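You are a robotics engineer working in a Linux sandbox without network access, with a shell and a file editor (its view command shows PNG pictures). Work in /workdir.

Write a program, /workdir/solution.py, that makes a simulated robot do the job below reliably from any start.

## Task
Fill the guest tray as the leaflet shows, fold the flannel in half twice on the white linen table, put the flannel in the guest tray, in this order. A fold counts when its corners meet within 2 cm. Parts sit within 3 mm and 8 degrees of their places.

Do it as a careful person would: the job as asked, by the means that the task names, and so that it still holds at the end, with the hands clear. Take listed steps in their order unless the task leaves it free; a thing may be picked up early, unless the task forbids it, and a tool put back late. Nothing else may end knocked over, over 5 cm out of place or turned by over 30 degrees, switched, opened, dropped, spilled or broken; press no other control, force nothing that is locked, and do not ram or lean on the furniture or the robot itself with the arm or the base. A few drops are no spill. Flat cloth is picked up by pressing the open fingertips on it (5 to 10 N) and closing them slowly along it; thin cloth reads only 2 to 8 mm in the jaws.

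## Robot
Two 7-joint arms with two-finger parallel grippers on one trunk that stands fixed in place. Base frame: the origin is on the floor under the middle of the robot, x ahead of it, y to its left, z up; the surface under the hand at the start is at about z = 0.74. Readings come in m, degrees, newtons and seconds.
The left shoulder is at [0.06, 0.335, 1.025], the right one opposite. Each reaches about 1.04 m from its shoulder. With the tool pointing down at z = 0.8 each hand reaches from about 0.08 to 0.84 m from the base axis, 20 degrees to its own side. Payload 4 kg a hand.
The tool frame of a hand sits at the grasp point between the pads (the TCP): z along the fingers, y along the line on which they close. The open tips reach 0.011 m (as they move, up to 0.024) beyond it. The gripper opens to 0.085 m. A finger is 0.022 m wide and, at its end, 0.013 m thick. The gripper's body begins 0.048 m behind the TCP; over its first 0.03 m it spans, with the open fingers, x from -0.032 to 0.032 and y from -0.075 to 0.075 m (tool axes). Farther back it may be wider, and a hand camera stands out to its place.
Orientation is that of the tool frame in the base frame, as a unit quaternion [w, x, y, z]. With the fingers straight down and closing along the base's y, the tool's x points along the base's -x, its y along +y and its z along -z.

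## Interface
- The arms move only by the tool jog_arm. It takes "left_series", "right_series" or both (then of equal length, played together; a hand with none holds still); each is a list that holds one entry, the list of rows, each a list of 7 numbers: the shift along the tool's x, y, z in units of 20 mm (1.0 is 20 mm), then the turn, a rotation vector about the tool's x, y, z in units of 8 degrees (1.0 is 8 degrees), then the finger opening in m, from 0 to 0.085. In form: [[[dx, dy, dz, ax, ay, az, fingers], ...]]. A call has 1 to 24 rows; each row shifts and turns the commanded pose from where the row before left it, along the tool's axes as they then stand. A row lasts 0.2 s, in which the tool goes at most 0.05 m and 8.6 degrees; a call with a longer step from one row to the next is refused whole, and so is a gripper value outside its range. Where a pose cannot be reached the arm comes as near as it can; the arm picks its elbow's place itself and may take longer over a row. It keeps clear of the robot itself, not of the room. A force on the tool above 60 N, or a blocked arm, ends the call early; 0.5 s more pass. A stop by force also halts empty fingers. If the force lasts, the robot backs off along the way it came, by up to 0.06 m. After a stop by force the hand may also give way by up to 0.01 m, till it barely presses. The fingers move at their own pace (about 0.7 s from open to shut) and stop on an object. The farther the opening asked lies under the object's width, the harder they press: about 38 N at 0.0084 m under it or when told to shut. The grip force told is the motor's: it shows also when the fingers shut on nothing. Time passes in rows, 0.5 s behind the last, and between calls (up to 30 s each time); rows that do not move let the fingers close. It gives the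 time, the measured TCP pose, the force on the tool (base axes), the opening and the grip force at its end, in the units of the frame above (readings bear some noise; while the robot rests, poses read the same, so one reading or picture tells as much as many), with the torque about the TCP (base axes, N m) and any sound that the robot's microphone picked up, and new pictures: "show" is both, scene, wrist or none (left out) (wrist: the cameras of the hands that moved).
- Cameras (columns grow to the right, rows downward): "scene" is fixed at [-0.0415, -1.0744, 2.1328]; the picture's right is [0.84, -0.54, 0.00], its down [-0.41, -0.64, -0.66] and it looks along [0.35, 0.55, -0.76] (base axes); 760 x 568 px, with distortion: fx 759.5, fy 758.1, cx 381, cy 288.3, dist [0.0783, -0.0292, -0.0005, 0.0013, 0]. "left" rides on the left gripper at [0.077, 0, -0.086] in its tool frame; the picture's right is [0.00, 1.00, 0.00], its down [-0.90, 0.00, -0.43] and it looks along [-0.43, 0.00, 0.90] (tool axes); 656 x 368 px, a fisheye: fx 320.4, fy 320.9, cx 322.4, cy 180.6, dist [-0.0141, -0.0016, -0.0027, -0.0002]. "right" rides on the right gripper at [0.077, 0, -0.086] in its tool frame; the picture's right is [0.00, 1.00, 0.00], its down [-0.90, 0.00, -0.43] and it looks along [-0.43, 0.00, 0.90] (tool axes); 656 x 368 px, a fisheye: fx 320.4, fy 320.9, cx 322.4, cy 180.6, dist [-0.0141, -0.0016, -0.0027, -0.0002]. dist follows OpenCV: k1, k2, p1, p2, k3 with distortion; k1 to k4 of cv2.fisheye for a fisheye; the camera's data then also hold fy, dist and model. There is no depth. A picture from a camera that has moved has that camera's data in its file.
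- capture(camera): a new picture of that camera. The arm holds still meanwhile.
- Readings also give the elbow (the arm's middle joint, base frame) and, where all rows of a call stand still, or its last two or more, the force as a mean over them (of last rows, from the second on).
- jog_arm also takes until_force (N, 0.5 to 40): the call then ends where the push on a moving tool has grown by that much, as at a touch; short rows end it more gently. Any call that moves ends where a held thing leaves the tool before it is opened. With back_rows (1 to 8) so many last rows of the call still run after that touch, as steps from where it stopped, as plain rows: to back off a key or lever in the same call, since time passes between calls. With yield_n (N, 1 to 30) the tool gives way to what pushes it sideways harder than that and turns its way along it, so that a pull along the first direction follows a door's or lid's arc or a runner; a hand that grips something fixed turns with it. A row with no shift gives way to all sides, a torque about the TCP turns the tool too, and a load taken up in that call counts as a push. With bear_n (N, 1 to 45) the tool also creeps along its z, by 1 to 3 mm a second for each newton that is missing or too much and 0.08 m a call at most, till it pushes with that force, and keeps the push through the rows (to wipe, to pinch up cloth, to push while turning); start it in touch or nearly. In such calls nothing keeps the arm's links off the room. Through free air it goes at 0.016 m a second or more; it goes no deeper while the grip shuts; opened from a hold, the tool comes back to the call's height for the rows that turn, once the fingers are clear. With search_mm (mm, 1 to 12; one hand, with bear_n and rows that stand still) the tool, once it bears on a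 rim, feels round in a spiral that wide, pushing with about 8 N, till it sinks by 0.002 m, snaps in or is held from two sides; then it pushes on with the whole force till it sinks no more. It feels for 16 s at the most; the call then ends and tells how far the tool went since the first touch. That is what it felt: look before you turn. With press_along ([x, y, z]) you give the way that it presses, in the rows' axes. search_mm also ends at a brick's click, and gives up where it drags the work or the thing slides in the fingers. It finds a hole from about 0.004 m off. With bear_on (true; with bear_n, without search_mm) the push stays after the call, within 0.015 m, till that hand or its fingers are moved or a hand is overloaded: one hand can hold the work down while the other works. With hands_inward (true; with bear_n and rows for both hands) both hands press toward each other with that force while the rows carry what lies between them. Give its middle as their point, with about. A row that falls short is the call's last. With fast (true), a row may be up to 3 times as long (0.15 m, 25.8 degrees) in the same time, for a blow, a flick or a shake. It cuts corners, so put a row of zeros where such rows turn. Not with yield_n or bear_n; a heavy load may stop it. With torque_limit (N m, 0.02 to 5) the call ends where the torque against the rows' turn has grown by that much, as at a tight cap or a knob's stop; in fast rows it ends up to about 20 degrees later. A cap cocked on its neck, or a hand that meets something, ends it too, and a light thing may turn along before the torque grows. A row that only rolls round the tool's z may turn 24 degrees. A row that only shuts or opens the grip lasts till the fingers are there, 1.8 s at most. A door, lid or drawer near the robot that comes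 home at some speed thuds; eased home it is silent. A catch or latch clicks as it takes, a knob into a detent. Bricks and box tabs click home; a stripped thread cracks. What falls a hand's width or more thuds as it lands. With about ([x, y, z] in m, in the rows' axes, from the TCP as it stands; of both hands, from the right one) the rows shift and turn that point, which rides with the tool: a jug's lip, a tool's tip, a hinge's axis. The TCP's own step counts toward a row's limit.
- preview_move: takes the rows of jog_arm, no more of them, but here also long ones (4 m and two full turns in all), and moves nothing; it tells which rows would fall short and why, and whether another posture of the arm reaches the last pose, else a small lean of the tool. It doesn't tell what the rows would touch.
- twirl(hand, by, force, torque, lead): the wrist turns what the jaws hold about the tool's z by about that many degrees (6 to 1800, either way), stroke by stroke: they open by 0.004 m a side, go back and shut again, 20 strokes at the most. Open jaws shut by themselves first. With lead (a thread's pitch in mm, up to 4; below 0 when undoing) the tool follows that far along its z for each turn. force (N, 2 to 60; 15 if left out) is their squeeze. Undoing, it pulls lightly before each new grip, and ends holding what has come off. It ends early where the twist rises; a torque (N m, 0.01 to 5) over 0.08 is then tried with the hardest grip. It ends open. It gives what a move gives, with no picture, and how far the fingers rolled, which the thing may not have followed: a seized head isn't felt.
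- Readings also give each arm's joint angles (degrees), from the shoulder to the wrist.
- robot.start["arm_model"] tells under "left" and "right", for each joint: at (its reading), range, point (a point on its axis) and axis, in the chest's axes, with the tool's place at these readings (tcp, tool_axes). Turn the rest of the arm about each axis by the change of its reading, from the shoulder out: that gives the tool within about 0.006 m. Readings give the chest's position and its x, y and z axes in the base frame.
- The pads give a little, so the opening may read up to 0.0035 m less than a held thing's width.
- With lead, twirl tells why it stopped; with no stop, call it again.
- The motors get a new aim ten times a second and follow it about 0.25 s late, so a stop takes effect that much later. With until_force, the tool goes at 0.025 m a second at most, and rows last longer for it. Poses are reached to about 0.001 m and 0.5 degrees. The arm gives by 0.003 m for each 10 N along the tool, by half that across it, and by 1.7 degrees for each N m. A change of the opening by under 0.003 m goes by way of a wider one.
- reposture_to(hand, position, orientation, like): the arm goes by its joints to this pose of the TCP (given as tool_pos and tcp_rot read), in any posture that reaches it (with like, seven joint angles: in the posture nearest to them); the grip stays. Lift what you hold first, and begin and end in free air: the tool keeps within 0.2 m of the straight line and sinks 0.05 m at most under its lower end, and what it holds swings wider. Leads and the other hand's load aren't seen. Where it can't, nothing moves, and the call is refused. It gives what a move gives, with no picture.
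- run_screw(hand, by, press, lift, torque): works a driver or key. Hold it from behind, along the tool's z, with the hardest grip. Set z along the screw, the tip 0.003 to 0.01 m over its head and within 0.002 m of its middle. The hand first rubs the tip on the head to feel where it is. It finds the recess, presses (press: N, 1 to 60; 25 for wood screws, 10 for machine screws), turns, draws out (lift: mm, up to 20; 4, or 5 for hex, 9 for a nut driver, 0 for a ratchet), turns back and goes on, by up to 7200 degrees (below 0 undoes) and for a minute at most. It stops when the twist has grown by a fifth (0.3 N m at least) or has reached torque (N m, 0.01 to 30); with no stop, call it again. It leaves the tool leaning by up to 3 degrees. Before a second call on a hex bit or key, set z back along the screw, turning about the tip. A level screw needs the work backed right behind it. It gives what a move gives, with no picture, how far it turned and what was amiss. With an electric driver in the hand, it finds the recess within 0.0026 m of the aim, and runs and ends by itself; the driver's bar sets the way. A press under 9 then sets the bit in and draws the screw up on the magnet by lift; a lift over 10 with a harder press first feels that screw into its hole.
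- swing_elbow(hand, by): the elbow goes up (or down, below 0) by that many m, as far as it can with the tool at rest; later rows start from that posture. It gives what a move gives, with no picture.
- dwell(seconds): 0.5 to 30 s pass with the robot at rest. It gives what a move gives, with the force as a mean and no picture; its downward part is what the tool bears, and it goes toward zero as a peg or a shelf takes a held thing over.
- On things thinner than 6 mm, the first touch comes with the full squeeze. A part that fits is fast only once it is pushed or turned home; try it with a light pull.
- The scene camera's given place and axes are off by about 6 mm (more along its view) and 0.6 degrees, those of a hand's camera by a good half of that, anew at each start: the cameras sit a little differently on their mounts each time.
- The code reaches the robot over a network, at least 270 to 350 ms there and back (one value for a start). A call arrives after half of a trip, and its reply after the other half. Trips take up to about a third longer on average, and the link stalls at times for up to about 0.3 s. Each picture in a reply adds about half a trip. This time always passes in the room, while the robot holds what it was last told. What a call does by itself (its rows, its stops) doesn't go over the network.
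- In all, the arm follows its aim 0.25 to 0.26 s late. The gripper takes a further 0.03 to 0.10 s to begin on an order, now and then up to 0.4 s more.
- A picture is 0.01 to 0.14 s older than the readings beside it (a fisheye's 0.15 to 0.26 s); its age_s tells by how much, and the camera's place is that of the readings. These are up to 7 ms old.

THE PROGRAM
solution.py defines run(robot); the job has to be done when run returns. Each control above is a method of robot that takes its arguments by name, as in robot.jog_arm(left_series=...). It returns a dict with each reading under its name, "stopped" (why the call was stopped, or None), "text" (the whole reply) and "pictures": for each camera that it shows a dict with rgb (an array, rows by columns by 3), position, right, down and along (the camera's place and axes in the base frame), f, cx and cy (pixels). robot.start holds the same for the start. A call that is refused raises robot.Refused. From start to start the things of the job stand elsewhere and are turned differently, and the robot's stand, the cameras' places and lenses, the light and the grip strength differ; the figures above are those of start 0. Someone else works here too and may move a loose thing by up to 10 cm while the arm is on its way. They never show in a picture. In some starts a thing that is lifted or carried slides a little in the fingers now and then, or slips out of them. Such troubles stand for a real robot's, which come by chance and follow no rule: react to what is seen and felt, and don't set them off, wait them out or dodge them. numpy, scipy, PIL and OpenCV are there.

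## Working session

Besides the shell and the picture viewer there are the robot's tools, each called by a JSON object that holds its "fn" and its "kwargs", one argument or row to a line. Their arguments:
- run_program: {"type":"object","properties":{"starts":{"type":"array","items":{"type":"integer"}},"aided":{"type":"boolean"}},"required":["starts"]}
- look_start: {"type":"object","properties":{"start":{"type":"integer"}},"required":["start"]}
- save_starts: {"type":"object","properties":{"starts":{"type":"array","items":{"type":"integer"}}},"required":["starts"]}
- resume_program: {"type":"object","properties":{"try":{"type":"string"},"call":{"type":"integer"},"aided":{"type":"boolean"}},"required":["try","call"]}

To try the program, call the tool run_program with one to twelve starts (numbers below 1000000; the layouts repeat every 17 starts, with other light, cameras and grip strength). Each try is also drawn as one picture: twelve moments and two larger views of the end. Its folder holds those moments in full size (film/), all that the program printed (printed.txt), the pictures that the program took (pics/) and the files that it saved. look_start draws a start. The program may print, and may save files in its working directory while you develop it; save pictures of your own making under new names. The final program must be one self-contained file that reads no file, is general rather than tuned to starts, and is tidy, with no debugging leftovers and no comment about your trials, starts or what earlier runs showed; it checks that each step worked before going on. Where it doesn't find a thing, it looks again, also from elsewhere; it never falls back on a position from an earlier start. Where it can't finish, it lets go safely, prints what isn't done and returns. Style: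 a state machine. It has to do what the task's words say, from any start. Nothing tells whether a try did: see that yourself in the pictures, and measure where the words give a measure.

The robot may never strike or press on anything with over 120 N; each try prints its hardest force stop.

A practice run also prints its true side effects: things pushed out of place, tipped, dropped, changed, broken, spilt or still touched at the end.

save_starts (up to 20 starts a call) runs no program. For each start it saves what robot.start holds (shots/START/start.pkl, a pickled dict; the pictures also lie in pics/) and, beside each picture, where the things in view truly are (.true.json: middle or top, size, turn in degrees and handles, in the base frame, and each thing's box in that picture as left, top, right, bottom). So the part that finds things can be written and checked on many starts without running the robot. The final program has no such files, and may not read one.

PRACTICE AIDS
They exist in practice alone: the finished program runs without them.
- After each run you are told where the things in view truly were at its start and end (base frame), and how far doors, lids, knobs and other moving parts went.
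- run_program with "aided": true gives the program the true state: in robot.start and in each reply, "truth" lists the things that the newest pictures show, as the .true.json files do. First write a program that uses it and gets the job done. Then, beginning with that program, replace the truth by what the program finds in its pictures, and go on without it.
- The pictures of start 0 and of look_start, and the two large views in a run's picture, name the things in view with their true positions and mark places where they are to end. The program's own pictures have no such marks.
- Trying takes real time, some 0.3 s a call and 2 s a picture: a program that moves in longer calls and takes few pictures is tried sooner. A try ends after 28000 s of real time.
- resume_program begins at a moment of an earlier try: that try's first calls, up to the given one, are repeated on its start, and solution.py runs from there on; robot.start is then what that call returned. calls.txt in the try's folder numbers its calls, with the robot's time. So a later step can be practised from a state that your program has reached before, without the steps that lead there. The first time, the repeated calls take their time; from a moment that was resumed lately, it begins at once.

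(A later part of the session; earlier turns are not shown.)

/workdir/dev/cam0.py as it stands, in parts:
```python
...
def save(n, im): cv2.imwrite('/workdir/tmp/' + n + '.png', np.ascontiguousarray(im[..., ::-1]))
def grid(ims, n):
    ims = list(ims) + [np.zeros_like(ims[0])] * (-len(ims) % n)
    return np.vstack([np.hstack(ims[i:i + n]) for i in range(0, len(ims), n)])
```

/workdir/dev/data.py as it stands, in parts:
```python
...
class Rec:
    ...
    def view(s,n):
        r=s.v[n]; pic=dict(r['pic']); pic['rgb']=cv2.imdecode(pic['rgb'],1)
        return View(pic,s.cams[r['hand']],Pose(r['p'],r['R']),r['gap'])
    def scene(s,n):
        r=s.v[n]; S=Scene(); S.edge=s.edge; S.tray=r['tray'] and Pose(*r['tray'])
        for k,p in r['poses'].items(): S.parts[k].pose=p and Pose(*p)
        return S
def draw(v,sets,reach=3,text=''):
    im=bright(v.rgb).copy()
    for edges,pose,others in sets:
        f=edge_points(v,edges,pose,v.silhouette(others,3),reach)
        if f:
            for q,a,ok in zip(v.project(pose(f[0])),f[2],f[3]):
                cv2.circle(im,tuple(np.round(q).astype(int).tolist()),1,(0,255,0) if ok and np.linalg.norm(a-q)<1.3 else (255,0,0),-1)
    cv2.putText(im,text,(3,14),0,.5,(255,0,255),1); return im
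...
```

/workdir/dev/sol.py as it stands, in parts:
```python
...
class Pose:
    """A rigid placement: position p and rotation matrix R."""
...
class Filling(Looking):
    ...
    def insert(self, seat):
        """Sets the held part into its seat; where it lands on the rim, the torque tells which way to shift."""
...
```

```bash
cd /workdir; cat dev/x_log.py dev/x_cloth.py dev/x_resume.py dev/x_try.py dev/brief.sh dev/build.sh; cat dev/data.py
```

```text
# ---- development logging (not part of the final program) ----
import pickle, sys, time, traceback
LOG = open('log.txt', 'w'); REC = []; CUR = {}
def L(*a):
    print('%6.1f' % CUR['job'].arms.reply['t'], *a, file=LOG, flush=True)
def ps(P): return None if P is None else (P.p, P.R)
def mm(v): return '[' + ' '.join('%.1f' % (x * 1e3) for x in v) + ']'
def dg(R): return '[' + ' '.join('%.1f' % x for x in np.degrees(Rotation.from_matrix(R).as_rotvec())) + ']'
_view = Arms.view
def view(self, hand):
    v = _view(self, hand); j = CUR['job']; v.n = len(REC)
    REC.append(dict(hand=hand, pic={k: x for k, x in self.reply['pictures'][hand].items()}, p=v.tool.p, R=v.tool.R, gap=v.opening, t=self.reply['t'],
                    tag=sys._getframe(1).f_code.co_name + '<' + sys._getframe(2).f_code.co_name, state=CUR.get('state'), part=j.part and j.part.name, hold=ps(j.hold), tray=ps(j.scene.tray),
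                    poses={n: ps(p.pose) for n, p in j.scene.parts.items()}, truth=self.reply.get('truth'), flannel=j.scene.flannel, folds=j.folds, call=CUR['calls']))
    L('view', v.n, hand, 'call', CUR['calls']); return v
Arms.view = view
_call = Arms.call
def call(self, control, **k):
    _call(self, control, **k); CUR['calls'] += 1; reply = self.reply; hands = [h for h in SIDE if h + '_series' in k or k.get('hand') == h]
    if control != 'jog_arm': L('  ' + control)
    if reply['stopped'] or any(np.linalg.norm(reply[h + '_contact_force']) > 2.5 for h in hands) or 'short' in reply['text']:
        L('  call', CUR['calls'], (reply['stopped'] or '').split('hand): ')[-1][:28], *['%s %s F%s T%s gap %.1f' % (h[0], mm(self.tool(h).p), list(map(float, reply[h + '_contact_force'])), list(map(float, reply[h + '_wrist_torque'])), self.gap(h) * 1e3) for h in hands])
    TEXT.write('--- %d\n%s\n' % (CUR['calls'], reply['text']))
TEXT = open('texts.txt', 'w'); Arms.call = call
_fit = fit
def fit(views, edges, pose, play, *a, **k):
    m = _fit(views, edges, pose, play, *a, **k); who = sys._getframe(1).f_code.co_name
    if who == 'confirm': who = sys._getframe(2).f_code.co_name
    if who not in ('find_part', '<listcomp>'):
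        fr = k.get('frame') or Pose(pose.p)
        d = fr.inverse() * m.pose * pose.inverse() * fr
        name = 'tray' if edges is TRAY_EDGES else next((n for n, p in CUR['job'].scene.parts.items() if p.edges is edges), '?')
        L('  fit', who, name, [getattr(v, 'n', None) for v in views], 'share %.2f n %d' % (m.share, m.count), 'd', mm(d.p), dg(d.R))
    return m
def traced(name):
    f = getattr(Job, name)
    def g(self, *a):
        CUR['state'] = name; L(name.upper(), 'call', CUR['calls'])
        try: r = f(self, *a)
        except Setback as e:
            L('SETBACK', e); raise
        if name == 'assess':
            q = self.quad; L('  quad', self.folds, mm(q.centre), mm(q.sides), 'yaw %.1f blunt 0 ragged %.1f area %.2f' % (q.yaw, q.raggedness * 1e3, cv2.contourArea(self.scene.flannel.astype(np.float32)) / FLANNEL ** 2), r.name)
        if name == 'assess' and self.folds == 2:
            inside = self.scene.over_tray(on_table(q.centre)); REC[-1]['target'] = on_table(q.centre, .012 + .006 * inside); REC[-1]['state'] = 'tray' if inside else r.name.lower()
        if name == 'choose' and r is State.PICK:
            c = self.carry; L('  plan', self.part.name, c.hand, 'price %.1f tilt %.0f' % (c.price, 180 - c.pick.lean), 'w', c.grip.width, c.grip.xy, 'facing %.0f>%.0f' % (facing_of(c.pick), facing_of(c.place)), 'from', mm(self.part.pose.p), 'to', mm(c.seat.p))
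        return r
    setattr(Job, name, g)
for s in State:
    if hasattr(Job, s.name.lower()): traced(s.name.lower())
_rub = Job.rub
def rub(self, hand, *a, **k):
    try: _rub(self, hand, *a, **k)
    finally: L('  pinch', hand, 'gap %.1f' % (self.arms.gap(hand) * 1e3), 'tip', mm(self.arms.tool(hand)((0, 0, .024))))
Job.rub = rub
def run(robot):
    j = CUR['job'] = Job(robot); CUR['calls'] = 0
    try: globals().get('dev_run', Job.run)(j)
    except Exception as e:
        traceback.print_exc(file=LOG); LOG.flush(); print('EXC', repr(e)[:150])
    finally:
        for r in REC: r['pic']['rgb'] = cv2.imencode('.png', np.asarray(r['pic']['rgb']))[1]
        pickle.dump(dict(views=REC, cams={h: (c.mount, c.white) for h, c in j.arms.cameras.items()}, tray=ps(j.scene.tray), edge=j.scene.edge), open('rec.pkl', 'wb'))
def dev_run(job):
    job.survey(); job.run(State.ASSESS)
def restore(job, run, call):
    d = pickle.load(open(f'/workdir/runs/{run}/rec.pkl', 'rb')); r = [r for r in d['views'] if r['call'] <= call][-1]
    for h in SIDE: job.arms.cameras[h].mount, job.arms.cameras[h].white = d['cams'][h]
    S = job.scene; S.edge = d['edge']; S.tray = Pose(*r['tray']); S.flannel = r.get('flannel'); job.folds = r.get('folds', 0)
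    for k, p in r['poses'].items():
        S.parts[k].pose = p and Pose(*p)
        if p and np.linalg.norm(p[0] - S.tray(S.parts[k].seat)) < 0.005: S.seated.add(k)
def snap(job, *hands):
    job.arms.follow({h: [job.arms.tool(h)] for h in hands}, look=True)
    return [job.arms.view(h) for h in hands]
def counter():
    n = int(open('/workdir/tmp/variant.txt').read()); open('/workdir/tmp/variant.txt', 'w').write(str(n + 1)); return n
def until(job, state, stop, most=14):
    for _ in range(most):
        if state in (stop, State.DONE): break
        try: state = getattr(job, state.name.lower())()
        except Setback as e: state = job.recover(state, e)
    return state is stop
def side_peek(job, target, facing, tag, slants=(35, 45, 55)):
    opts = [(strain(h, gaze(target, facing + t, .2, s)) + abs(t) / 50 + abs(s - 55) / 30, h, facing + t, s) for h in SIDE for t in (-60, -30, 0, 30, 60) for s in slants]
    _, h, f, s = min(opts); job.park(OTHER[h]); CUR['state'] = tag
    try: job.look_from({h: gaze(target, f, .2, s)}); REC[-1]['peek'] = target
    except Setback as e: L(tag, e)
def dev_run(job):
    global SHEAR
    SHEAR = (.007, .010, .013)[counter() % 3]; L('variant', SHEAR); job.survey()
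    if not until(job, State.ASSESS, State.STOW, 20): return
    REC[-1]['target'] = on_table(job.quad.centre, .012); REC[-1]['state'] = 's%.0f' % (SHEAR * 1e3)
    crease, ends = job.strip_ends(); side_peek(job, on_table(ends + [.03, 0], .006), azimuth(crease - ends), 'side')
    if not until(job, State.STOW, State.INSPECT, 5): return
    job.inspect(); REC[-1]['target'] = job.scene.tray(COMPARTMENT) + [0, 0, .012]; REC[-1]['state'] = 'tray'
    side = np.sign(job.scene.tray.inverse()(on_table(crease))[1])
    side_peek(job, job.scene.tray(COMPARTMENT + [0, side * .06, .006]) + [.03, 0, 0], job.scene.tray.yaw - 90 * side, 'side', (25, 35))
r=$1; shift
for s in "$@"; do echo -n "== $s: "; grep "quad\|pinch \|variant\|SETBACK\|FETCH\|UNFOLD\|sweep\|Error\|Setback" runs/${r}_start$s/log.txt | awk '{ if ($2=="pinch") printf "%s%s ", substr($3,1,1), $5; else if ($2=="quad") {gsub(/[\[\]]/,""); if ($3==0) printf "q0(a%s r%.0f) ", $17, $15; else printf "q%s(%.0f %.0f %.0f %.0f r%.0f) ", $3,$6,$7,$8,$9,$15} else if ($2=="sweep") printf "\n%s\n",$0; else if ($2=="UNFOLD"||$2=="FETCH") printf "\n  %s ",$2; else printf "%s %s %s %s %s %s | ", $2,$3,$4,$5,$6,$7 }'; echo; done
cd /workdir && cat dev/p[1-9]_*.py > dev/sol.py && cat dev/sol.py $1 > solution.py && python3 dev/lint.py solution.py
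import sys,glob,pickle,time; sys.path.insert(0,'/workdir/dev')
from cam0 import truth, save, grid
from sol import *
NAMES={'green bottle':'small lotion bottle','blue bottle':'small conditioner bottle','orange bottle':'small shampoo bottle','jar':'cotton pad jar','lid':'jar lid','tumbler':'rinsing tumbler','dish':'guest soap dish','soap':'guest soap'}
def views(i, run='02[12]', cams=None):
    log=pickle.load(open(glob.glob(f'/workdir/runs/{run}_start{i}/views.pkl')[0],'rb'))
    cams=cams or {h:Camera() for h in SIDE}
    return {(e['tag'],e['hand'][0]):View(e['pic'],cams[e['hand']],Pose(e['p'],e['R']),e['gap']) for e in log},cams
def true_tray(i):
    t=truth(i%17)['guest tray']; return upright(t['centre'],t['yaw']+90)
def true_part(i,name):
    t=truth(i%17)[NAMES[name]]; return upright(t['centre'],t['yaw'])
def bright(im): return np.clip(im*min(3,215/np.percentile(im,95)),0,255).astype(np.uint8)
def calibrated(i):
    p,R,cs=pickle.load(open('/workdir/tmp/calib.pkl','rb'))[i]; cams={h:Camera() for h in SIDE}
    for h in cams: cams[h].mount,cams[h].white=cs[h]
    return views(i,cams=cams)[0],cams,Pose(p,R)
def overlay(v,edges,pose,half=40,zoom=3,centre=None,reach=3,others=()):
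    c=v.project(pose(edges[0].points.mean(0)) if centre is None else centre)
    im=cv2.resize(cv2.getRectSubPix(bright(v.rgb),(2*half,2*half),tuple(map(float,c))),None,fx=zoom,fy=zoom,interpolation=cv2.INTER_CUBIC)
    f=edge_points(v,edges,pose,v.silhouette(others,3),reach)
    if f:
        to=lambda q:tuple(np.round((q-c+half)*zoom-.5).astype(int).tolist())
        for q,a,ok in zip(v.project(pose(f[0])),f[2],f[3]):
            cv2.circle(im,to(q),1,(255,0,0),-1)
            if ok: cv2.circle(im,to(a),0,(0,255,0),-1)
    return im
class Rec:
    def __init__(s,run,start):
        s.dir=sorted(glob.glob(f'/workdir/runs/{run}*_start{start}'))[-1]; d=pickle.load(open(s.dir+'/rec.pkl','rb')); s.d=d; s.v=d['views']; s.edge=d['edge']
        s.cams={h:Camera() for h in SIDE}
        for h in SIDE: s.cams[h].mount,s.cams[h].white=d['cams'][h]
    def view(s,n):
        r=s.v[n]; pic=dict(r['pic']); pic['rgb']=cv2.imdecode(pic['rgb'],1)
        return View(pic,s.cams[r['hand']],Pose(r['p'],r['R']),r['gap'])
    def scene(s,n):
        r=s.v[n]; S=Scene(); S.edge=s.edge; S.tray=r['tray'] and Pose(*r['tray'])
        for k,p in r['poses'].items(): S.parts[k].pose=p and Pose(*p)
        return S
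def draw(v,sets,reach=3,text=''):
    im=bright(v.rgb).copy()
    for edges,pose,others in sets:
        f=edge_points(v,edges,pose,v.silhouette(others,3),reach)
        if f:
            for q,a,ok in zip(v.project(pose(f[0])),f[2],f[3]):
                cv2.circle(im,tuple(np.round(q).astype(int).tolist()),1,(0,255,0) if ok and np.linalg.norm(a-q)<1.3 else (255,0,0),-1)
    cv2.putText(im,text,(3,14),0,.5,(255,0,255),1); return im
def recal(R):
    for h in SIDE:
        vs=[R.view(n) for n in range(11) if R.v[n]['hand']==h]
        m=fit(vs,TRAY_EDGES,Pose(*R.v[12]['tray']),TURNING+[0,0,.002,0,0,0],(6,4,3,2,2),calibrate=True)
    return R
Run 038: one-handed END fold shears the strip's layers (25 mm) - bad.
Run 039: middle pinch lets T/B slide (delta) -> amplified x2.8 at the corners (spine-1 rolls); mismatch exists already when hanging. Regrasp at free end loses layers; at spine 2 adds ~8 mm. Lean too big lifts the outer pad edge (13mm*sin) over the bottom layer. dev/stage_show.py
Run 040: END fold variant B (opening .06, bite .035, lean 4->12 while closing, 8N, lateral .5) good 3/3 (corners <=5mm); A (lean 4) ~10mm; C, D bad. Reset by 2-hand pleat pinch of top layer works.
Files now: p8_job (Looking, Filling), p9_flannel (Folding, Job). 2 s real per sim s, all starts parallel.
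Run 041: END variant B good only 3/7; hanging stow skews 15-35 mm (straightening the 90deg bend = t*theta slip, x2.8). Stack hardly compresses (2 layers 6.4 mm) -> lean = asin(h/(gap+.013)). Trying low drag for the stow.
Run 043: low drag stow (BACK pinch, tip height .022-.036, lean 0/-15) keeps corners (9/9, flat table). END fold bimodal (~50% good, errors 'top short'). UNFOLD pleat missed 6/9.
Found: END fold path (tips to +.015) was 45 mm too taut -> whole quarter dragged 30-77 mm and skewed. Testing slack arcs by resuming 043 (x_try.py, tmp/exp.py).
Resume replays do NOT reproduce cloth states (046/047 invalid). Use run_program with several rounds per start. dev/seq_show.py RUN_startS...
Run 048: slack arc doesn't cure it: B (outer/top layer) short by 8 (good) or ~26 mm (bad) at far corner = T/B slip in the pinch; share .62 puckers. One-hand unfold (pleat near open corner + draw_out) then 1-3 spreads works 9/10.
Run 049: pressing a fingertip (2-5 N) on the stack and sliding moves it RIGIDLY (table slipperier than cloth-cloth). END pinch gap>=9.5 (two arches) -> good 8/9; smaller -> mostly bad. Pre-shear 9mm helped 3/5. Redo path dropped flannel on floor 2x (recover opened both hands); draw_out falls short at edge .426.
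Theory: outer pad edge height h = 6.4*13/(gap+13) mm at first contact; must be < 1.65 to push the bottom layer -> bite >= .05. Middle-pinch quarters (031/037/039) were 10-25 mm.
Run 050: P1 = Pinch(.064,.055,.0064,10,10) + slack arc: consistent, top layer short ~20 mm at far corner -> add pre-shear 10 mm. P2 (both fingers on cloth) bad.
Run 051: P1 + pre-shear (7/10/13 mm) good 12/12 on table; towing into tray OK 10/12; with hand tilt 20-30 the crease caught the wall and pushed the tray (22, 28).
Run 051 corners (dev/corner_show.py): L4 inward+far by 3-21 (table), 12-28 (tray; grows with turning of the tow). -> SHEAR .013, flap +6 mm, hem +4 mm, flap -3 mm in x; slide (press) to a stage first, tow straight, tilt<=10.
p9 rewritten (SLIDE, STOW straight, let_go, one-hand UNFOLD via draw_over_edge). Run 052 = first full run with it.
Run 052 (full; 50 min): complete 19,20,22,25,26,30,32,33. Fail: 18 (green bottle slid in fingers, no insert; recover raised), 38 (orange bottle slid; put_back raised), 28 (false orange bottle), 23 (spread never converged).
```

```bash
cd /workdir; ls runs/052_start18; grep -v "view\|fit " runs/052_start18/log.txt | tail -50 | cut -c1-200; echo ------; grep -v "view\|fit " runs/052_start38/log.txt | tail -30 | cut -c1-200
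```

```text
calls.txt
film
film.png
log.txt
pics
printed.txt
rec.pkl
solution.py
texts.txt
  49.3 PICK call 14
  81.9 PLACE call 20
  95.3   call 24  r [740.0 217.9 811.9] F[-3.9, -3.0, 6.4] T[-0.08, 0.13, -0.02] gap 27.7
 100.5   call 27  r [739.0 216.0 801.8] F[-1.4, -0.9, 5.5] T[-0.05, 0.1, 0.01] gap 27.7
 106.8 CHOOSE call 30
 106.8   plan green bottle right price 1.3 tilt 35 w 0.028 (0, 0) facing 70>48 from [421.7 -104.9 740.0] to [755.0 153.7 746.4]
 106.8 PICK call 30
 123.4 PLACE call 36
 133.2   call 39  r [750.3 147.8 821.9] F[2.9, 0.9, -0.1] T[0.08, -0.18, -0.01] gap 27.0
 136.1   call 40  r [749.9 148.5 816.8] F[-0.5, -1.0, 5.4] T[0.07, -0.07, -0.03] gap 27.0
 138.4   call 42  r [749.5 147.4 821.5] F[3.3, 2.1, -0.9] T[0.08, -0.16, -0.03] gap 27.0
 141.2   call 43  r [749.6 147.2 816.6] F[-0.3, -0.8, 6.4] T[0.0, -0.04, 0.02] gap 27.6
 142.3   call 44  r [749.7 147.1 816.7] F[2.4, 2.8, 0.5] T[0.1, -0.11, 0.0] gap 27.6
 143.6   call 45  r [747.9 145.8 819.8] F[2.3, 1.7, -0.9] T[0.08, -0.14, -0.01] gap 27.6
 146.4   call 46  r [748.2 146.3 816.6] F[-0.3, -0.1, 6.8] T[-0.06, 0.05, -0.02] gap 27.6
 151.8   call 49  r [749.3 146.6 816.8] F[-1.8, -0.8, 6.0] T[-0.03, 0.05, 0.02] gap 27.6
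 156.9   call 52  r [749.9 146.8 816.7] F[-2.5, -1.2, 6.9] T[-0.04, 0.11, 0.0] gap 27.3
 162.2   call 55  r [750.6 147.4 816.9] F[-4.7, -2.6, 6.3] T[-0.06, 0.14, 0.01] gap 27.3
 163.3 SETBACK the green bottle does not go in
 173.0   call 58 the force on the tool change r [419.7 -112.2 811.3] F[0.3, -0.3, -0.1] T[0.04, 0.0, 0.02] gap 27.3
Traceback (most recent call last):
  File "solution.py", line 1740, in run
    state = getattr(self, state.name.lower())()
  File "solution.py", line 1799, in g
    try: r = f(self, *a)
             ~^^^^^^^^^^
  File "solution.py", line 1347, in place
    self.insert(seat)
    ~~~~~~~~~~~^^^^^^
  File "solution.py", line 1382, in insert
    raise Setback(f"the {self.part.name} does not go in")
<run_path>.Setback: the green bottle does not go in

During handling of the above exception, another exception occurred:

Traceback (most recent call last):
  File "solution.py", line 1819, in run
    try: globals().get('dev_run', Job.run)(j)
         ~~~~~~~~~~~~~~~~~~~~~~~~~~~~~~~~~^^^
  File "solution.py", line 1742, in run
    state = self.recover(state, setback)
  File "solution.py", line 1748, in recover
    self.put_back()
    ~~~~~~~~~~~~~^^
  File "solution.py", line 1396, in put_back
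    self.set_down(self.source)
    ~~~~~~~~~~~~~^^^^^^^^^^^^^
  File "solution.py", line 1363, in set_down
    raise Setback(f"something is in the way of the {self.part.name}")
<run_path>.Setback: something is in the way of the green bottle
------
Traceback (most recent call last):
  File "solution.py", line 1740, in run
    state = getattr(self, state.name.lower())()
  File "solution.py", line 1799, in g
    try: r = f(self, *a)
             ~^^^^^^^^^^
  File "solution.py", line 1347, in place
    self.insert(seat)
    ~~~~~~~~~~~^^^^^^
  File "solution.py", line 1370, in insert
    raise Setback(f"something is in the way of the {self.part.name}")
<run_path>.Setback: something is in the way of the orange bottle

During handling of the above exception, another exception occurred:

Traceback (most recent call last):
  File "solution.py", line 1819, in run
    try: globals().get('dev_run', Job.run)(j)
         ~~~~~~~~~~~~~~~~~~~~~~~~~~~~~~~~~^^^
  File "solution.py", line 1742, in run
    state = self.recover(state, setback)
  File "solution.py", line 1748, in recover
    self.put_back()
    ~~~~~~~~~~~~~^^
  File "solution.py", line 1395, in put_back
    self.arms.travel({self.carry.hand: aloft(self.source * self.hold.inverse(), self.source)})
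    ~~~~~~~~~~~~~~~~^^^^^^^^^^^^^^^^^^^^^^^^^^^^^^^^^^^^^^^^^^^^^^^^^^^^^^^^^^^^^^^^^^^^^^^^^^
  File "solution.py", line 1136, in travel
    raise Setback(self.reply["stopped"])
<run_path>.Setback: stopped in row 7 (right hand): the held thing left the tool; the commanded pose is now the measured one
```

```bash
cd /workdir; grep  "view\|fit " runs/052_start18/log.txt | tail -12 | cut -c1-200; echo; grep -n "" runs/052_start38/log.txt | sed -n '1,200p' | grep -v "File\|\^\^\|self\.\|raise" | tail -32 | cut -c1-200; sed -n '/--- 58/,$p' runs/052_start18/texts.txt | head -20 | cut -c1-300; cat runs/052_start18/printed.txt | tail; cat > tmp/t40.py <<'E'
import sys; sys.path.insert(0,'dev')
from data import *
ims=[]
for s in (18,38):
    R=Rec('052',s)
    for n in range(len(R.v)-3,len(R.v)):
        v=R.view(n); r=R.v[n]; S=R.scene(n); part=S.parts[r['part']]
        sets=[]
        if r['hold'] and r['state']=='place': sets=[(part.edges,v.tool*Pose(*r['hold']),())]
        ims.append(draw(v,sets,text='%d %d %s %s'%(s,n,r['state'],r['part'])))
save(grid(ims,3),'tmp/a.png')
E
sed -n '/def save/,/^def [a-z]*(/p;/def grid/,+8p' dev/cam0.py | head -30; python3 tmp/t40.py
```

```text
  49.3   fit survey tray [0, 2, 4, 8, 9, 10] share 0.97 n 1407 d [-0.4 0.8 0.4] [0.0 0.0 0.0]
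  69.7 view 11 right call 15
  69.7   fit check_part orange bottle [11] share 1.00 n 71 d [0.1 0.3 0.0] [0.0 0.0 0.0]
  86.4 view 12 right call 21
  86.4   fit check_tray tray [12] share 1.00 n 78 d [-0.4 -0.7 0.0] [0.0 0.0 0.0]
 106.8 view 13 right call 30
 106.8   fit check_tray tray [13] share 1.00 n 259 d [-0.5 0.1 0.0] [0.0 0.0 -0.1]
 106.8   fit check_part orange bottle [13] share 0.59 n 73 d [-0.2 0.0 0.0] [0.0 0.0 -0.0]
 111.7 view 14 right call 31
 111.7   fit check_part green bottle [14] share 1.00 n 71 d [0.0 -0.4 0.0] [0.0 0.0 0.0]
 127.3 view 15 right call 37
 127.3   fit check_tray tray [15] share 0.97 n 79 d [-0.2 0.4 0.0] [0.0 0.0 0.1]

7:  14.0   fit find_tray tray [0, 1, 2, 3] share 0.63 n 782 d [-0.2 0.9 0.0] [0.0 0.0 -0.5]
8:  19.6 view 4 right call 4
9:  23.7 view 5 left call 5
10:  26.9 view 6 left call 6
11:  33.4   swing_elbow
12:  38.1 view 7 left call 11
13:  46.8 view 8 right call 13
14:  50.1 view 9 right call 14
15:  53.9 view 10 right call 15
16:  53.9   fit survey tray [1, 3, 5, 6, 7] share 0.95 n 1331 d [-0.9 2.6 -0.5] [0.0 0.0 0.4]
17:  53.9   fit survey tray [0, 2, 4, 8, 9, 10] share 0.93 n 1767 d [-1.0 3.1 -0.3] [0.0 0.0 0.4]
18:  53.9 CHOOSE call 15
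19:  53.9   plan orange bottle right price 1.3 tilt 35 w 0.028 (0, 0) facing 10>12 from [480.5 -493.5 740.0] to [846.4 -15.9 745.7]
20:  53.9 PICK call 15
21:  73.2 view 11 right call 16
22:  73.2   fit check_part orange bottle [11] share 0.99 n 73 d [-0.3 -0.5 0.0] [0.0 0.0 0.0]
23:  85.3 PLACE call 21
24:  90.3 view 12 right call 22
25:  90.3   fit check_tray tray [12] share 1.00 n 155 d [0.1 -0.2 0.0] [0.0 0.0 -0.1]
26:  95.1   call 23 the force on the tool change r [839.9 -18.9 829.2] F[0.4, 0.2, 0.3] T[0.0, -0.01, 0.02] gap 27.0
27:  95.1 SETBACK something is in the way of the orange bottle
28:  97.2   call 24 the held thing left the tool r [782.0 -95.8 892.4] F[0.3, -1.9, 0.1] T[0.17, 0.07, 0.1] gap 19.1
29:Traceback (most recent call last):
31:    state = getattr(self, state.name.lower())()
33:    try: r = f(self, *a)
40:<run_path>.Setback: something is in the way of the orange bottle
41:
42:During handling of the above exception, another exception occurred:
43:
44:Traceback (most recent call last):
46:    try: globals().get('dev_run', Job.run)(j)
58:<run_path>.Setback: stopped in row 7 (right hand): the held thing left the tool; the commanded pose is now the measured one
--- 58
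t: 173.0
left_tool_pos: [0.4188, 0.5007, 1.0209]
left_tcp_rot: [0.001, 1.0, 0.001, -0.002]
left_contact_force: [0.0, -0.3, -0.7]
left_wrist_torque: [0.0, 0.02, 0.02]
left_finger_gap: 0.0851
left_gripper_force: 0.0
left_joint angles: [-9.1, 14.1, 21.1, 95.7, -5.3, 71.4, 31.2]
left_elbow: [0.161, 0.3539, 1.4325]
right_tool_pos: [0.4197, -0.1122, 0.8113]
right_tcp_rot: [-0.173, 0.782, 0.546, 0.246]
right_contact_force: [0.3, -0.3, -0.1]
right_wrist_torque: [0.04, 0.0, 0.02]
right_finger_gap: 0.0273
right_gripper_force: 24.5
right_joint angles: [-24.1, 45.9, -47.6, 132.5, -16.1, -5.9, 78.2]
right_elbow: [0.3269, -0.4584, 1.321]
right joints allow a turn about the tool's z of: [320.0, -190.0]
chest position: [-0.0, -0.0001, 1.0248]
PLACE: the green bottle does not go in
EXC Setback('something is in the way of the green bottle')
def save(n, im): cv2.imwrite('/workdir/tmp/' + n + '.png', np.ascontiguousarray(im[..., ::-1]))
def grid(ims, n):
def grid(ims, n):
    ims = list(ims) + [np.zeros_like(ims[0])] * (-len(ims) % n)
    return np.vstack([np.hstack(ims[i:i + n]) for i in range(0, len(ims), n)])Traceback (most recent call last):
  File "/workdir/tmp/t40.py", line 7, in <module>
    v=R.view(n); r=R.v[n]; S=R.scene(n); part=S.parts[r['part']]
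                                              ~~~~~~~^^^^^^^^^^^
KeyError: None
```

```bash
cd /workdir; cat > tmp/t40.py <<'E'
import sys; sys.path.insert(0,'dev')
from data import *
ims=[]
for s,ns in ((18,(12,14,15)),(38,(11,12))):
    R=Rec('052',s)
    for n in ns:
        v=R.view(n); r=R.v[n]; S=R.scene(n); part=S.parts[r['part']]
        sets=[]
        if r['hold'] and r['state']=='place': sets=[(part.edges,v.tool*Pose(*r['hold']),())]
        ims.append(draw(v,sets,text='%d %d %s %s'%(s,n,r['state'],r['part'])))
save('a',grid(ims,2))
E
python3 tmp/t40.py; grep -h "force on the tool change" runs/052_start18/texts.txt runs/052_start38/texts.txt | cut -c1-300 | tail -3; grep -h "gripper_force" runs/052_start18/texts.txt | grep right | sort | uniq -c | sort -rn | head -4;  grep -h "gripper_force" runs/052_start38/texts.txt | grep right | tail -4
```

```text
stopped in row 11 (right hand): the force on the tool changed by as much as was asked; the commanded pose now lies on the row's line, as far along as the tool got
stopped in row 9 (right hand): the force on the tool changed by as much as was asked; the commanded pose now lies on the row's line, as far along as the tool got
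     12 right_gripper_force: 0.0
     11 right_gripper_force: 0.1
      7 right_gripper_force: 24.6
      6 right_gripper_force: 24.5
right_gripper_force: 25.2
right_gripper_force: 24.4
right_gripper_force: 25.2
right_gripper_force: 0.0
```

View /workdir/tmp/a.png

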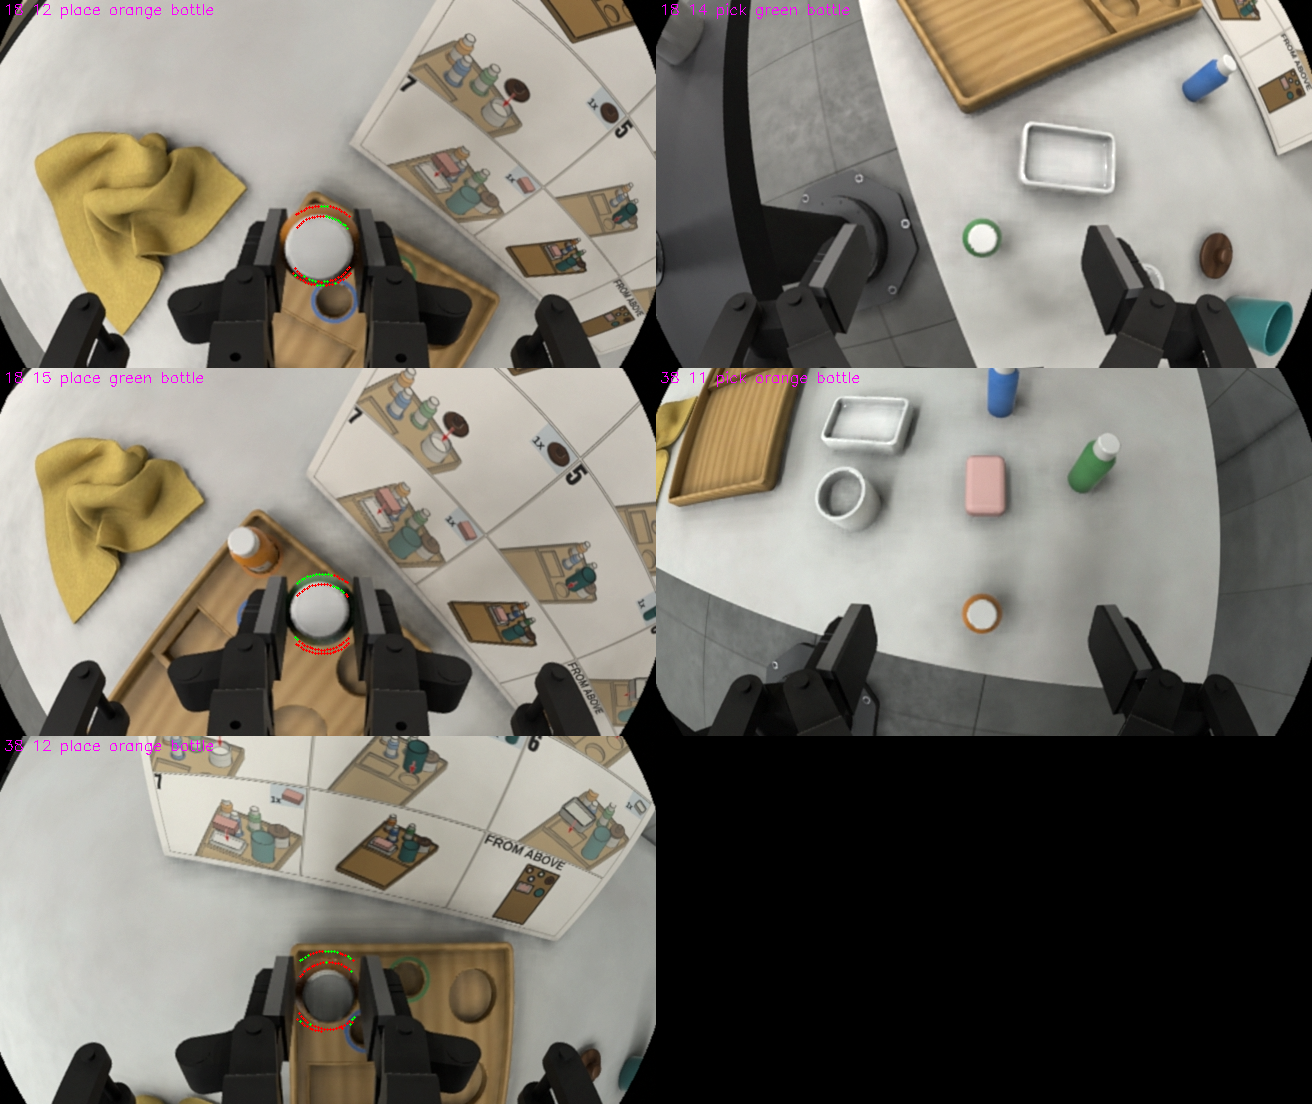

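```bash
cd /workdir; for f in runs/0{2[3-9],3*,4*,5*}_start*/log.txt; do if grep -q "left the\|SETBACK the.*\(bottle\|jar\|lid\|tumbler\|dish\|soap\)\|SETBACK some\|SETBACK not found" $f; then echo "== $f"; grep -v "view \|fit \|File\|\^\^\|self\.\|raise" $f | awk '/ plan /{p=$0} / PLACE /{t=$1} /call.*left the|SETBACK/{ if ($0 ~ /stopped in row/) next; print "   [" substr(p,15,46) "] place@" t " " substr($0,1,130)}' | grep -v "hem\|catch the flannel" | head -6; fi; done 2>/dev/null | cut -c1-210 | head -120
```

```text
== runs/023_start0/log.txt
   [orange bottle right price 0.7 tilt 25 w 0.028 ] place@72.9   77.3 SETBACK the tray is not where it was
   [orange bottle right price 0.7 tilt 25 w 0.028 ] place@72.9  102.4 SETBACK not found: orange bottle
   [orange bottle right price 0.7 tilt 25 w 0.028 ] place@72.9  134.3 SETBACK not found: orange bottle
   [orange bottle right price 0.7 tilt 25 w 0.028 ] place@72.9  160.9 SETBACK not found: orange bottle
   [orange bottle right price 0.7 tilt 25 w 0.028 ] place@72.9  192.0 SETBACK not found: orange bottle
== runs/023_start14/log.txt
   [orange bottle right price 0.8 tilt 25 w 0.028 ] place@71.1   74.3 SETBACK the tray is not where it was
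   [orange bottle right price 0.8 tilt 25 w 0.028 ] place@71.1  100.7 SETBACK not found: orange bottle
   [orange bottle right price 0.8 tilt 25 w 0.028 ] place@71.1  128.9 SETBACK not found: orange bottle
   [orange bottle right price 0.9 tilt 35 w 0.028 ] place@71.1  174.1 SETBACK not found: orange bottle
   [orange bottle right price 0.9 tilt 35 w 0.028 ] place@71.1  200.7 SETBACK not found: orange bottle
== runs/023_start4/log.txt
== runs/024_start0/log.txt
   [orange bottle right price 0.7 tilt 25 w 0.028 ] place@70.1  101.1 SETBACK it does not go in
   [orange bottle right price 0.7 tilt 25 w 0.028 ] place@70.1  128.5 SETBACK not found: orange bottle
   [orange bottle right price 0.7 tilt 25 w 0.028 ] place@70.1  159.0 SETBACK not found: orange bottle
   [orange bottle right price 0.7 tilt 25 w 0.028 ] place@70.1  184.8 SETBACK not found: orange bottle
   [orange bottle right price 0.7 tilt 25 w 0.028 ] place@70.1  215.0 SETBACK not found: orange bottle
== runs/024_start1/log.txt
   [orange bottle right price 2.2 tilt 35 w 0.028 ] place@71.4  103.4 SETBACK it does not go in
   [orange bottle right price 2.2 tilt 35 w 0.028 ] place@71.4  132.4 SETBACK not found: orange bottle
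   [orange bottle right price 2.2 tilt 35 w 0.028 ] place@71.4  159.2 SETBACK not found: orange bottle
   [orange bottle right price 1.1 tilt 45 w 0.028 ] place@71.4  204.6 SETBACK not found: orange bottle
   [orange bottle right price 1.1 tilt 45 w 0.028 ] place@71.4  231.2 SETBACK not found: orange bottle
== runs/024_start14/log.txt
   [orange bottle right price 0.8 tilt 25 w 0.028 ] place@71.9  103.1 SETBACK it does not go in
   [orange bottle right price 0.8 tilt 25 w 0.028 ] place@71.9  131.1 SETBACK not found: orange bottle
   [orange bottle right price 0.8 tilt 25 w 0.028 ] place@71.9  157.5 SETBACK not found: orange bottle
   [orange bottle right price 0.8 tilt 25 w 0.028 ] place@71.9  189.1 SETBACK not found: orange bottle
   [orange bottle right price 0.8 tilt 25 w 0.028 ] place@71.9  220.2 SETBACK not found: orange bottle
== runs/024_start15/log.txt
   [orange bottle left price 0.7 tilt 25 w 0.028 (] place@105.2  136.1 SETBACK it does not go in
   [orange bottle left price 0.7 tilt 25 w 0.028 (] place@105.2  167.8 SETBACK not found: orange bottle
   [orange bottle right price 1.4 tilt 55 w 0.028 ] place@105.2  206.5 SETBACK not found: orange bottle
   [orange bottle right price 1.4 tilt 55 w 0.028 ] place@105.2  262.7 SETBACK not found: orange bottle
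   [orange bottle right price 1.4 tilt 55 w 0.028 ] place@105.2  359.6 SETBACK not found: orange bottle
== runs/024_start3/log.txt
   [orange bottle right price 0.6 tilt 25 w 0.028 ] place@71.8  102.1 SETBACK it does not go in
   [orange bottle right price 0.6 tilt 25 w 0.028 ] place@71.8  129.9 SETBACK not found: orange bottle
   [orange bottle right price 0.6 tilt 25 w 0.028 ] place@71.8  161.0 SETBACK not found: orange bottle
   [orange bottle right price 0.6 tilt 25 w 0.028 ] place@71.8  188.4 SETBACK not found: orange bottle
   [orange bottle right price 1.0 tilt 35 w 0.028 ] place@71.8  232.1 SETBACK not found: orange bottle
== runs/024_start5/log.txt
   [blue bottle right price 0.0 tilt 0 w 0.028 (0,] place@89.1  119.7 SETBACK it does not go in
   [blue bottle right price 0.0 tilt 0 w 0.028 (0,] place@89.1  146.7 SETBACK not found: blue bottle
   [blue bottle right price 0.0 tilt 0 w 0.028 (0,] place@89.1  171.0 SETBACK not found: blue bottle
   [blue bottle right price 0.0 tilt 0 w 0.028 (0,] place@89.1  200.5 SETBACK not found: blue bottle
   [blue bottle right price 0.0 tilt 0 w 0.028 (0,] place@89.1  224.7 SETBACK not found: blue bottle
== runs/024_start7/log.txt
   [orange bottle right price 1.1 tilt 25 w 0.028 ] place@74.5  106.7 SETBACK it does not go in
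   [orange bottle right price 1.1 tilt 25 w 0.028 ] place@74.5  136.1 SETBACK not found: orange bottle
   [orange bottle right price 1.1 tilt 25 w 0.028 ] place@74.5  163.6 SETBACK not found: orange bottle
   [orange bottle right price 1.1 tilt 25 w 0.028 ] place@74.5  196.2 SETBACK not found: orange bottle
   [orange bottle right price 1.1 tilt 25 w 0.028 ] place@74.5  222.6 SETBACK not found: orange bottle
== runs/024_start8/log.txt
   [orange bottle right price 0.6 tilt 15 w 0.028 ] place@94.8  127.3 SETBACK it does not go in
   [orange bottle right price 0.6 tilt 15 w 0.028 ] place@94.8  159.0 SETBACK not found: orange bottle
   [orange bottle right price 0.6 tilt 15 w 0.028 ] place@94.8  186.8 SETBACK not found: orange bottle
   [orange bottle right price 0.6 tilt 15 w 0.028 ] place@94.8  220.5 SETBACK not found: orange bottle
   [orange bottle right price 0.6 tilt 15 w 0.028 ] place@94.8  253.8 SETBACK not found: orange bottle
== runs/025_start1/log.txt
   [green bottle right price 1.3 tilt 35 w 0.028 (] place@109.8  129.3 SETBACK the green bottle is not where it was put
   [green bottle right price 1.3 tilt 35 w 0.028 (] place@109.8  153.3 SETBACK not found: green bottle
   [green bottle right price 1.3 tilt 35 w 0.028 (] place@109.8  178.6 SETBACK not found: green bottle
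   [green bottle right price 1.3 tilt 35 w 0.028 (] place@109.8  209.3 SETBACK not found: green bottle
   [green bottle right price 1.3 tilt 35 w 0.028 (] place@109.8  234.1 SETBACK not found: green bottle
== runs/025_start3/log.txt
   [jar right price 1.1 tilt 15 w 0.048 (0, 0) fac] place@141.0  174.1 SETBACK the fingers did not close on the jar
   [soap right price 0.2 tilt 0 w 0.036 (0, 0) fac] place@338.1  346.3   call 120 the held thing left the tool r [513.9 41.4 803.5] F[0.0, 0.1, -0.8] T[0.0, -0.01, 0.03] gap 26.5
   [soap right price 0.2 tilt 0 w 0.036 (0, 0) fac] place@338.1  346.3 SETBACK something is in the way of the soap
   [soap right price 0.2 tilt 0 w 0.036 (0, 0) fac] place@338.1  374.5 SETBACK not found: soap
   [soap right price 0.2 tilt 0 w 0.036 (0, 0) fac] place@338.1  409.5 SETBACK not found: soap
   [soap right price 0.2 tilt 0 w 0.036 (0, 0) fac] place@338.1  438.7 SETBACK not found: soap
== runs/025_start5/log.txt
   [dish right price 2.2 tilt 15 w 0.004 (-0.015, ] place@265.4  297.5 SETBACK the fingers did not close on the dish
== runs/025_start8/log.txt
   [tumbler right price 0.0 tilt 0 w 0.056 (0, 0) ] place@277.6  295.9 SETBACK the tumbler is not where it was put
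== runs/027_start10/log.txt
   [] place@  131.4   call 34 the held thing left the tool l [662.4 377.1 802.0] F[-0.2, -0.9, 0.2] T[-0.02, 0.0, 0.02] gap 4.0 r [668.5 133.0 
== runs/037_start11/log.txt
   [orange bottle right price 0.9 tilt 25 w 0.028 ] place@147.3  169.8 SETBACK the orange bottle is not where it was
   [orange bottle right price 0.9 tilt 25 w 0.028 ] place@147.3  180.7 SETBACK the orange bottle is not where it was
   [orange bottle right price 0.9 tilt 25 w 0.028 ] place@147.3  191.7 SETBACK the orange bottle is not where it was
   [orange bottle right price 0.9 tilt 25 w 0.028 ] place@147.3  202.7 SETBACK the orange bottle is not where it was
== runs/037_start13/log.txt
   [soap left price 1.7 tilt 25 w 0.036 (0.012, 0)] place@371.6  409.3   call 138 the held thing left the tool l [474.5 442.7 788.6] F[0.6, -0.2, -0.3] T[0.02, 0.03, -0.03] gap 0.6 r [522.8 260.
== runs/037_start14/log.txt
   [dish left price 1.7 tilt 15 w 0.004 (0.015, 0.] place@324.8  325.8   call 110 the held thing left the tool l [483.5 -12.7 897.6] F[0.6, 1.0, 0.1] T[-0.11, 0.12, -0.01] gap 0.0
   [dish left price 1.7 tilt 15 w 0.004 (0.015, 0.] place@324.8  357.8 SETBACK not found: dish
   [dish left price 1.7 tilt 15 w 0.004 (0.015, 0.] place@324.8  388.6 SETBACK not found: dish
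   [dish left price 1.7 tilt 15 w 0.004 (0.015, 0.] place@324.8  423.7 SETBACK not found: dish
   [dish left price 1.7 tilt 15 w 0.004 (0.015, 0.] place@324.8  454.5 SETBACK not found: dish
== runs/037_start4/log.txt
   [green bottle right price 0.8 tilt 35 w 0.028 (] place@90.8  128.5   call 34 the held thing left the tool r [611.0 -567.4 911.2] F[-0.3, 0.5, 0.8] T[0.0, 0.01, 0.0] gap 19.4
   [jar right price 1.8 tilt 25 w 0.048 (0, 0) fac] place@225.6  226.6   call 69 the held thing left the tool r [548.3 -363.4 906.6] F[-0.5, 1.6, 0.1] T[-0.16, 0.0, -0.09] gap 39.1
   [jar right price 1.8 tilt 25 w 0.048 (0, 0) fac] place@225.6  252.2 SETBACK not found: jar
   [jar right price 1.8 tilt 25 w 0.048 (0, 0) fac] place@225.6  279.5 SETBACK not found: jar
   [jar right price 1.8 tilt 25 w 0.048 (0, 0) fac] place@225.6  312.2 SETBACK not found: jar
   [jar right price 1.8 tilt 25 w 0.048 (0, 0) fac] place@225.6  343.9 SETBACK not found: jar
== runs/039_start10/log.txt
   [] place@  100.7   call 20 the held thing left the tool l [545.7 411.9 799.3] F[-0.1, -0.8, 1.0] T[0.05, 0.07, -0.02] gap 0.3 r [602.4 213.9
== runs/041_start5/log.txt
   [] place@  153.3   call 39 the held thing left the tool l [462.9 371.2 794.5] F[-0.3, -0.5, 0.7] T[0.02, -0.08, 0.04] gap 2.8 r [458.7 128.9
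   [] place@  308.6 SETBACK an arm fell short
== runs/043_start10/log.txt
   [] place@   91.5   call 22 the held thing left the tool l [549.1 411.4 792.6] F[0.6, 0.4, 0.0] T[0.04, 0.1, -0.02] gap 0.0 r [605.9 213.5 79
   [] place@  384.0   call 122 the held thing left the tool l [598.2 387.2 908.7] F[1.1, 3.3, 2.7] T[-0.28, -0.03, 0.04] gap 0.1 r [477.2 242.4
== runs/049_start0/log.txt
   [] place@  323.9   call 108 the held thing left the tool l [612.3 341.8 806.3] F[0.7, 0.3, 1.9] T[0.12, -0.06, -0.06] gap 0.1 r [530.1 264.7
   [] place@  397.8   call 136 the held thing left the tool l [409.6 378.2 795.8] F[-0.2, -0.3, -0.7] T[-0.01, -0.11, 0.05] gap 2.2 r [455.1 13
== runs/049_start10/log.txt
   [] place@  329.9   call 107 the held thing left the tool l [441.7 390.0 795.4] F[-0.6, 0.9, -0.1] T[-0.12, 0.04, -0.07] gap 4.3 r [445.0 142
   [] place@  341.1 SETBACK the flannel is not where it was
== runs/049_start12/log.txt
   [] place@  289.7   call 93 the held thing left the tool l [514.7 290.7 932.7] F[0.0, -1.1, 0.9] T[0.11, 0.01, -0.03] gap 0.1 r [488.4 179.9 
   [] place@  317.5   call 103 the held thing left the tool l [394.0 188.4 974.8] F[-0.3, -0.7, -0.5] T[0.03, 0.06, 0.05] gap 3.5 r [395.7 91.9
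   [] place@  344.7   call 113 the held thing left the tool l [415.9 279.2 909.7] F[0.8, -1.7, 0.3] T[0.14, 0.0, -0.02] gap 0.0 r [366.9 137.9 
== runs/049_start5/log.txt
   [] place@  347.9   call 116 the held thing left the tool l [392.7 293.7 788.4] F[0.0, 0.5, 0.0] T[-0.04, 0.01, -0.04] gap 0.0 r [395.6 184.4
```

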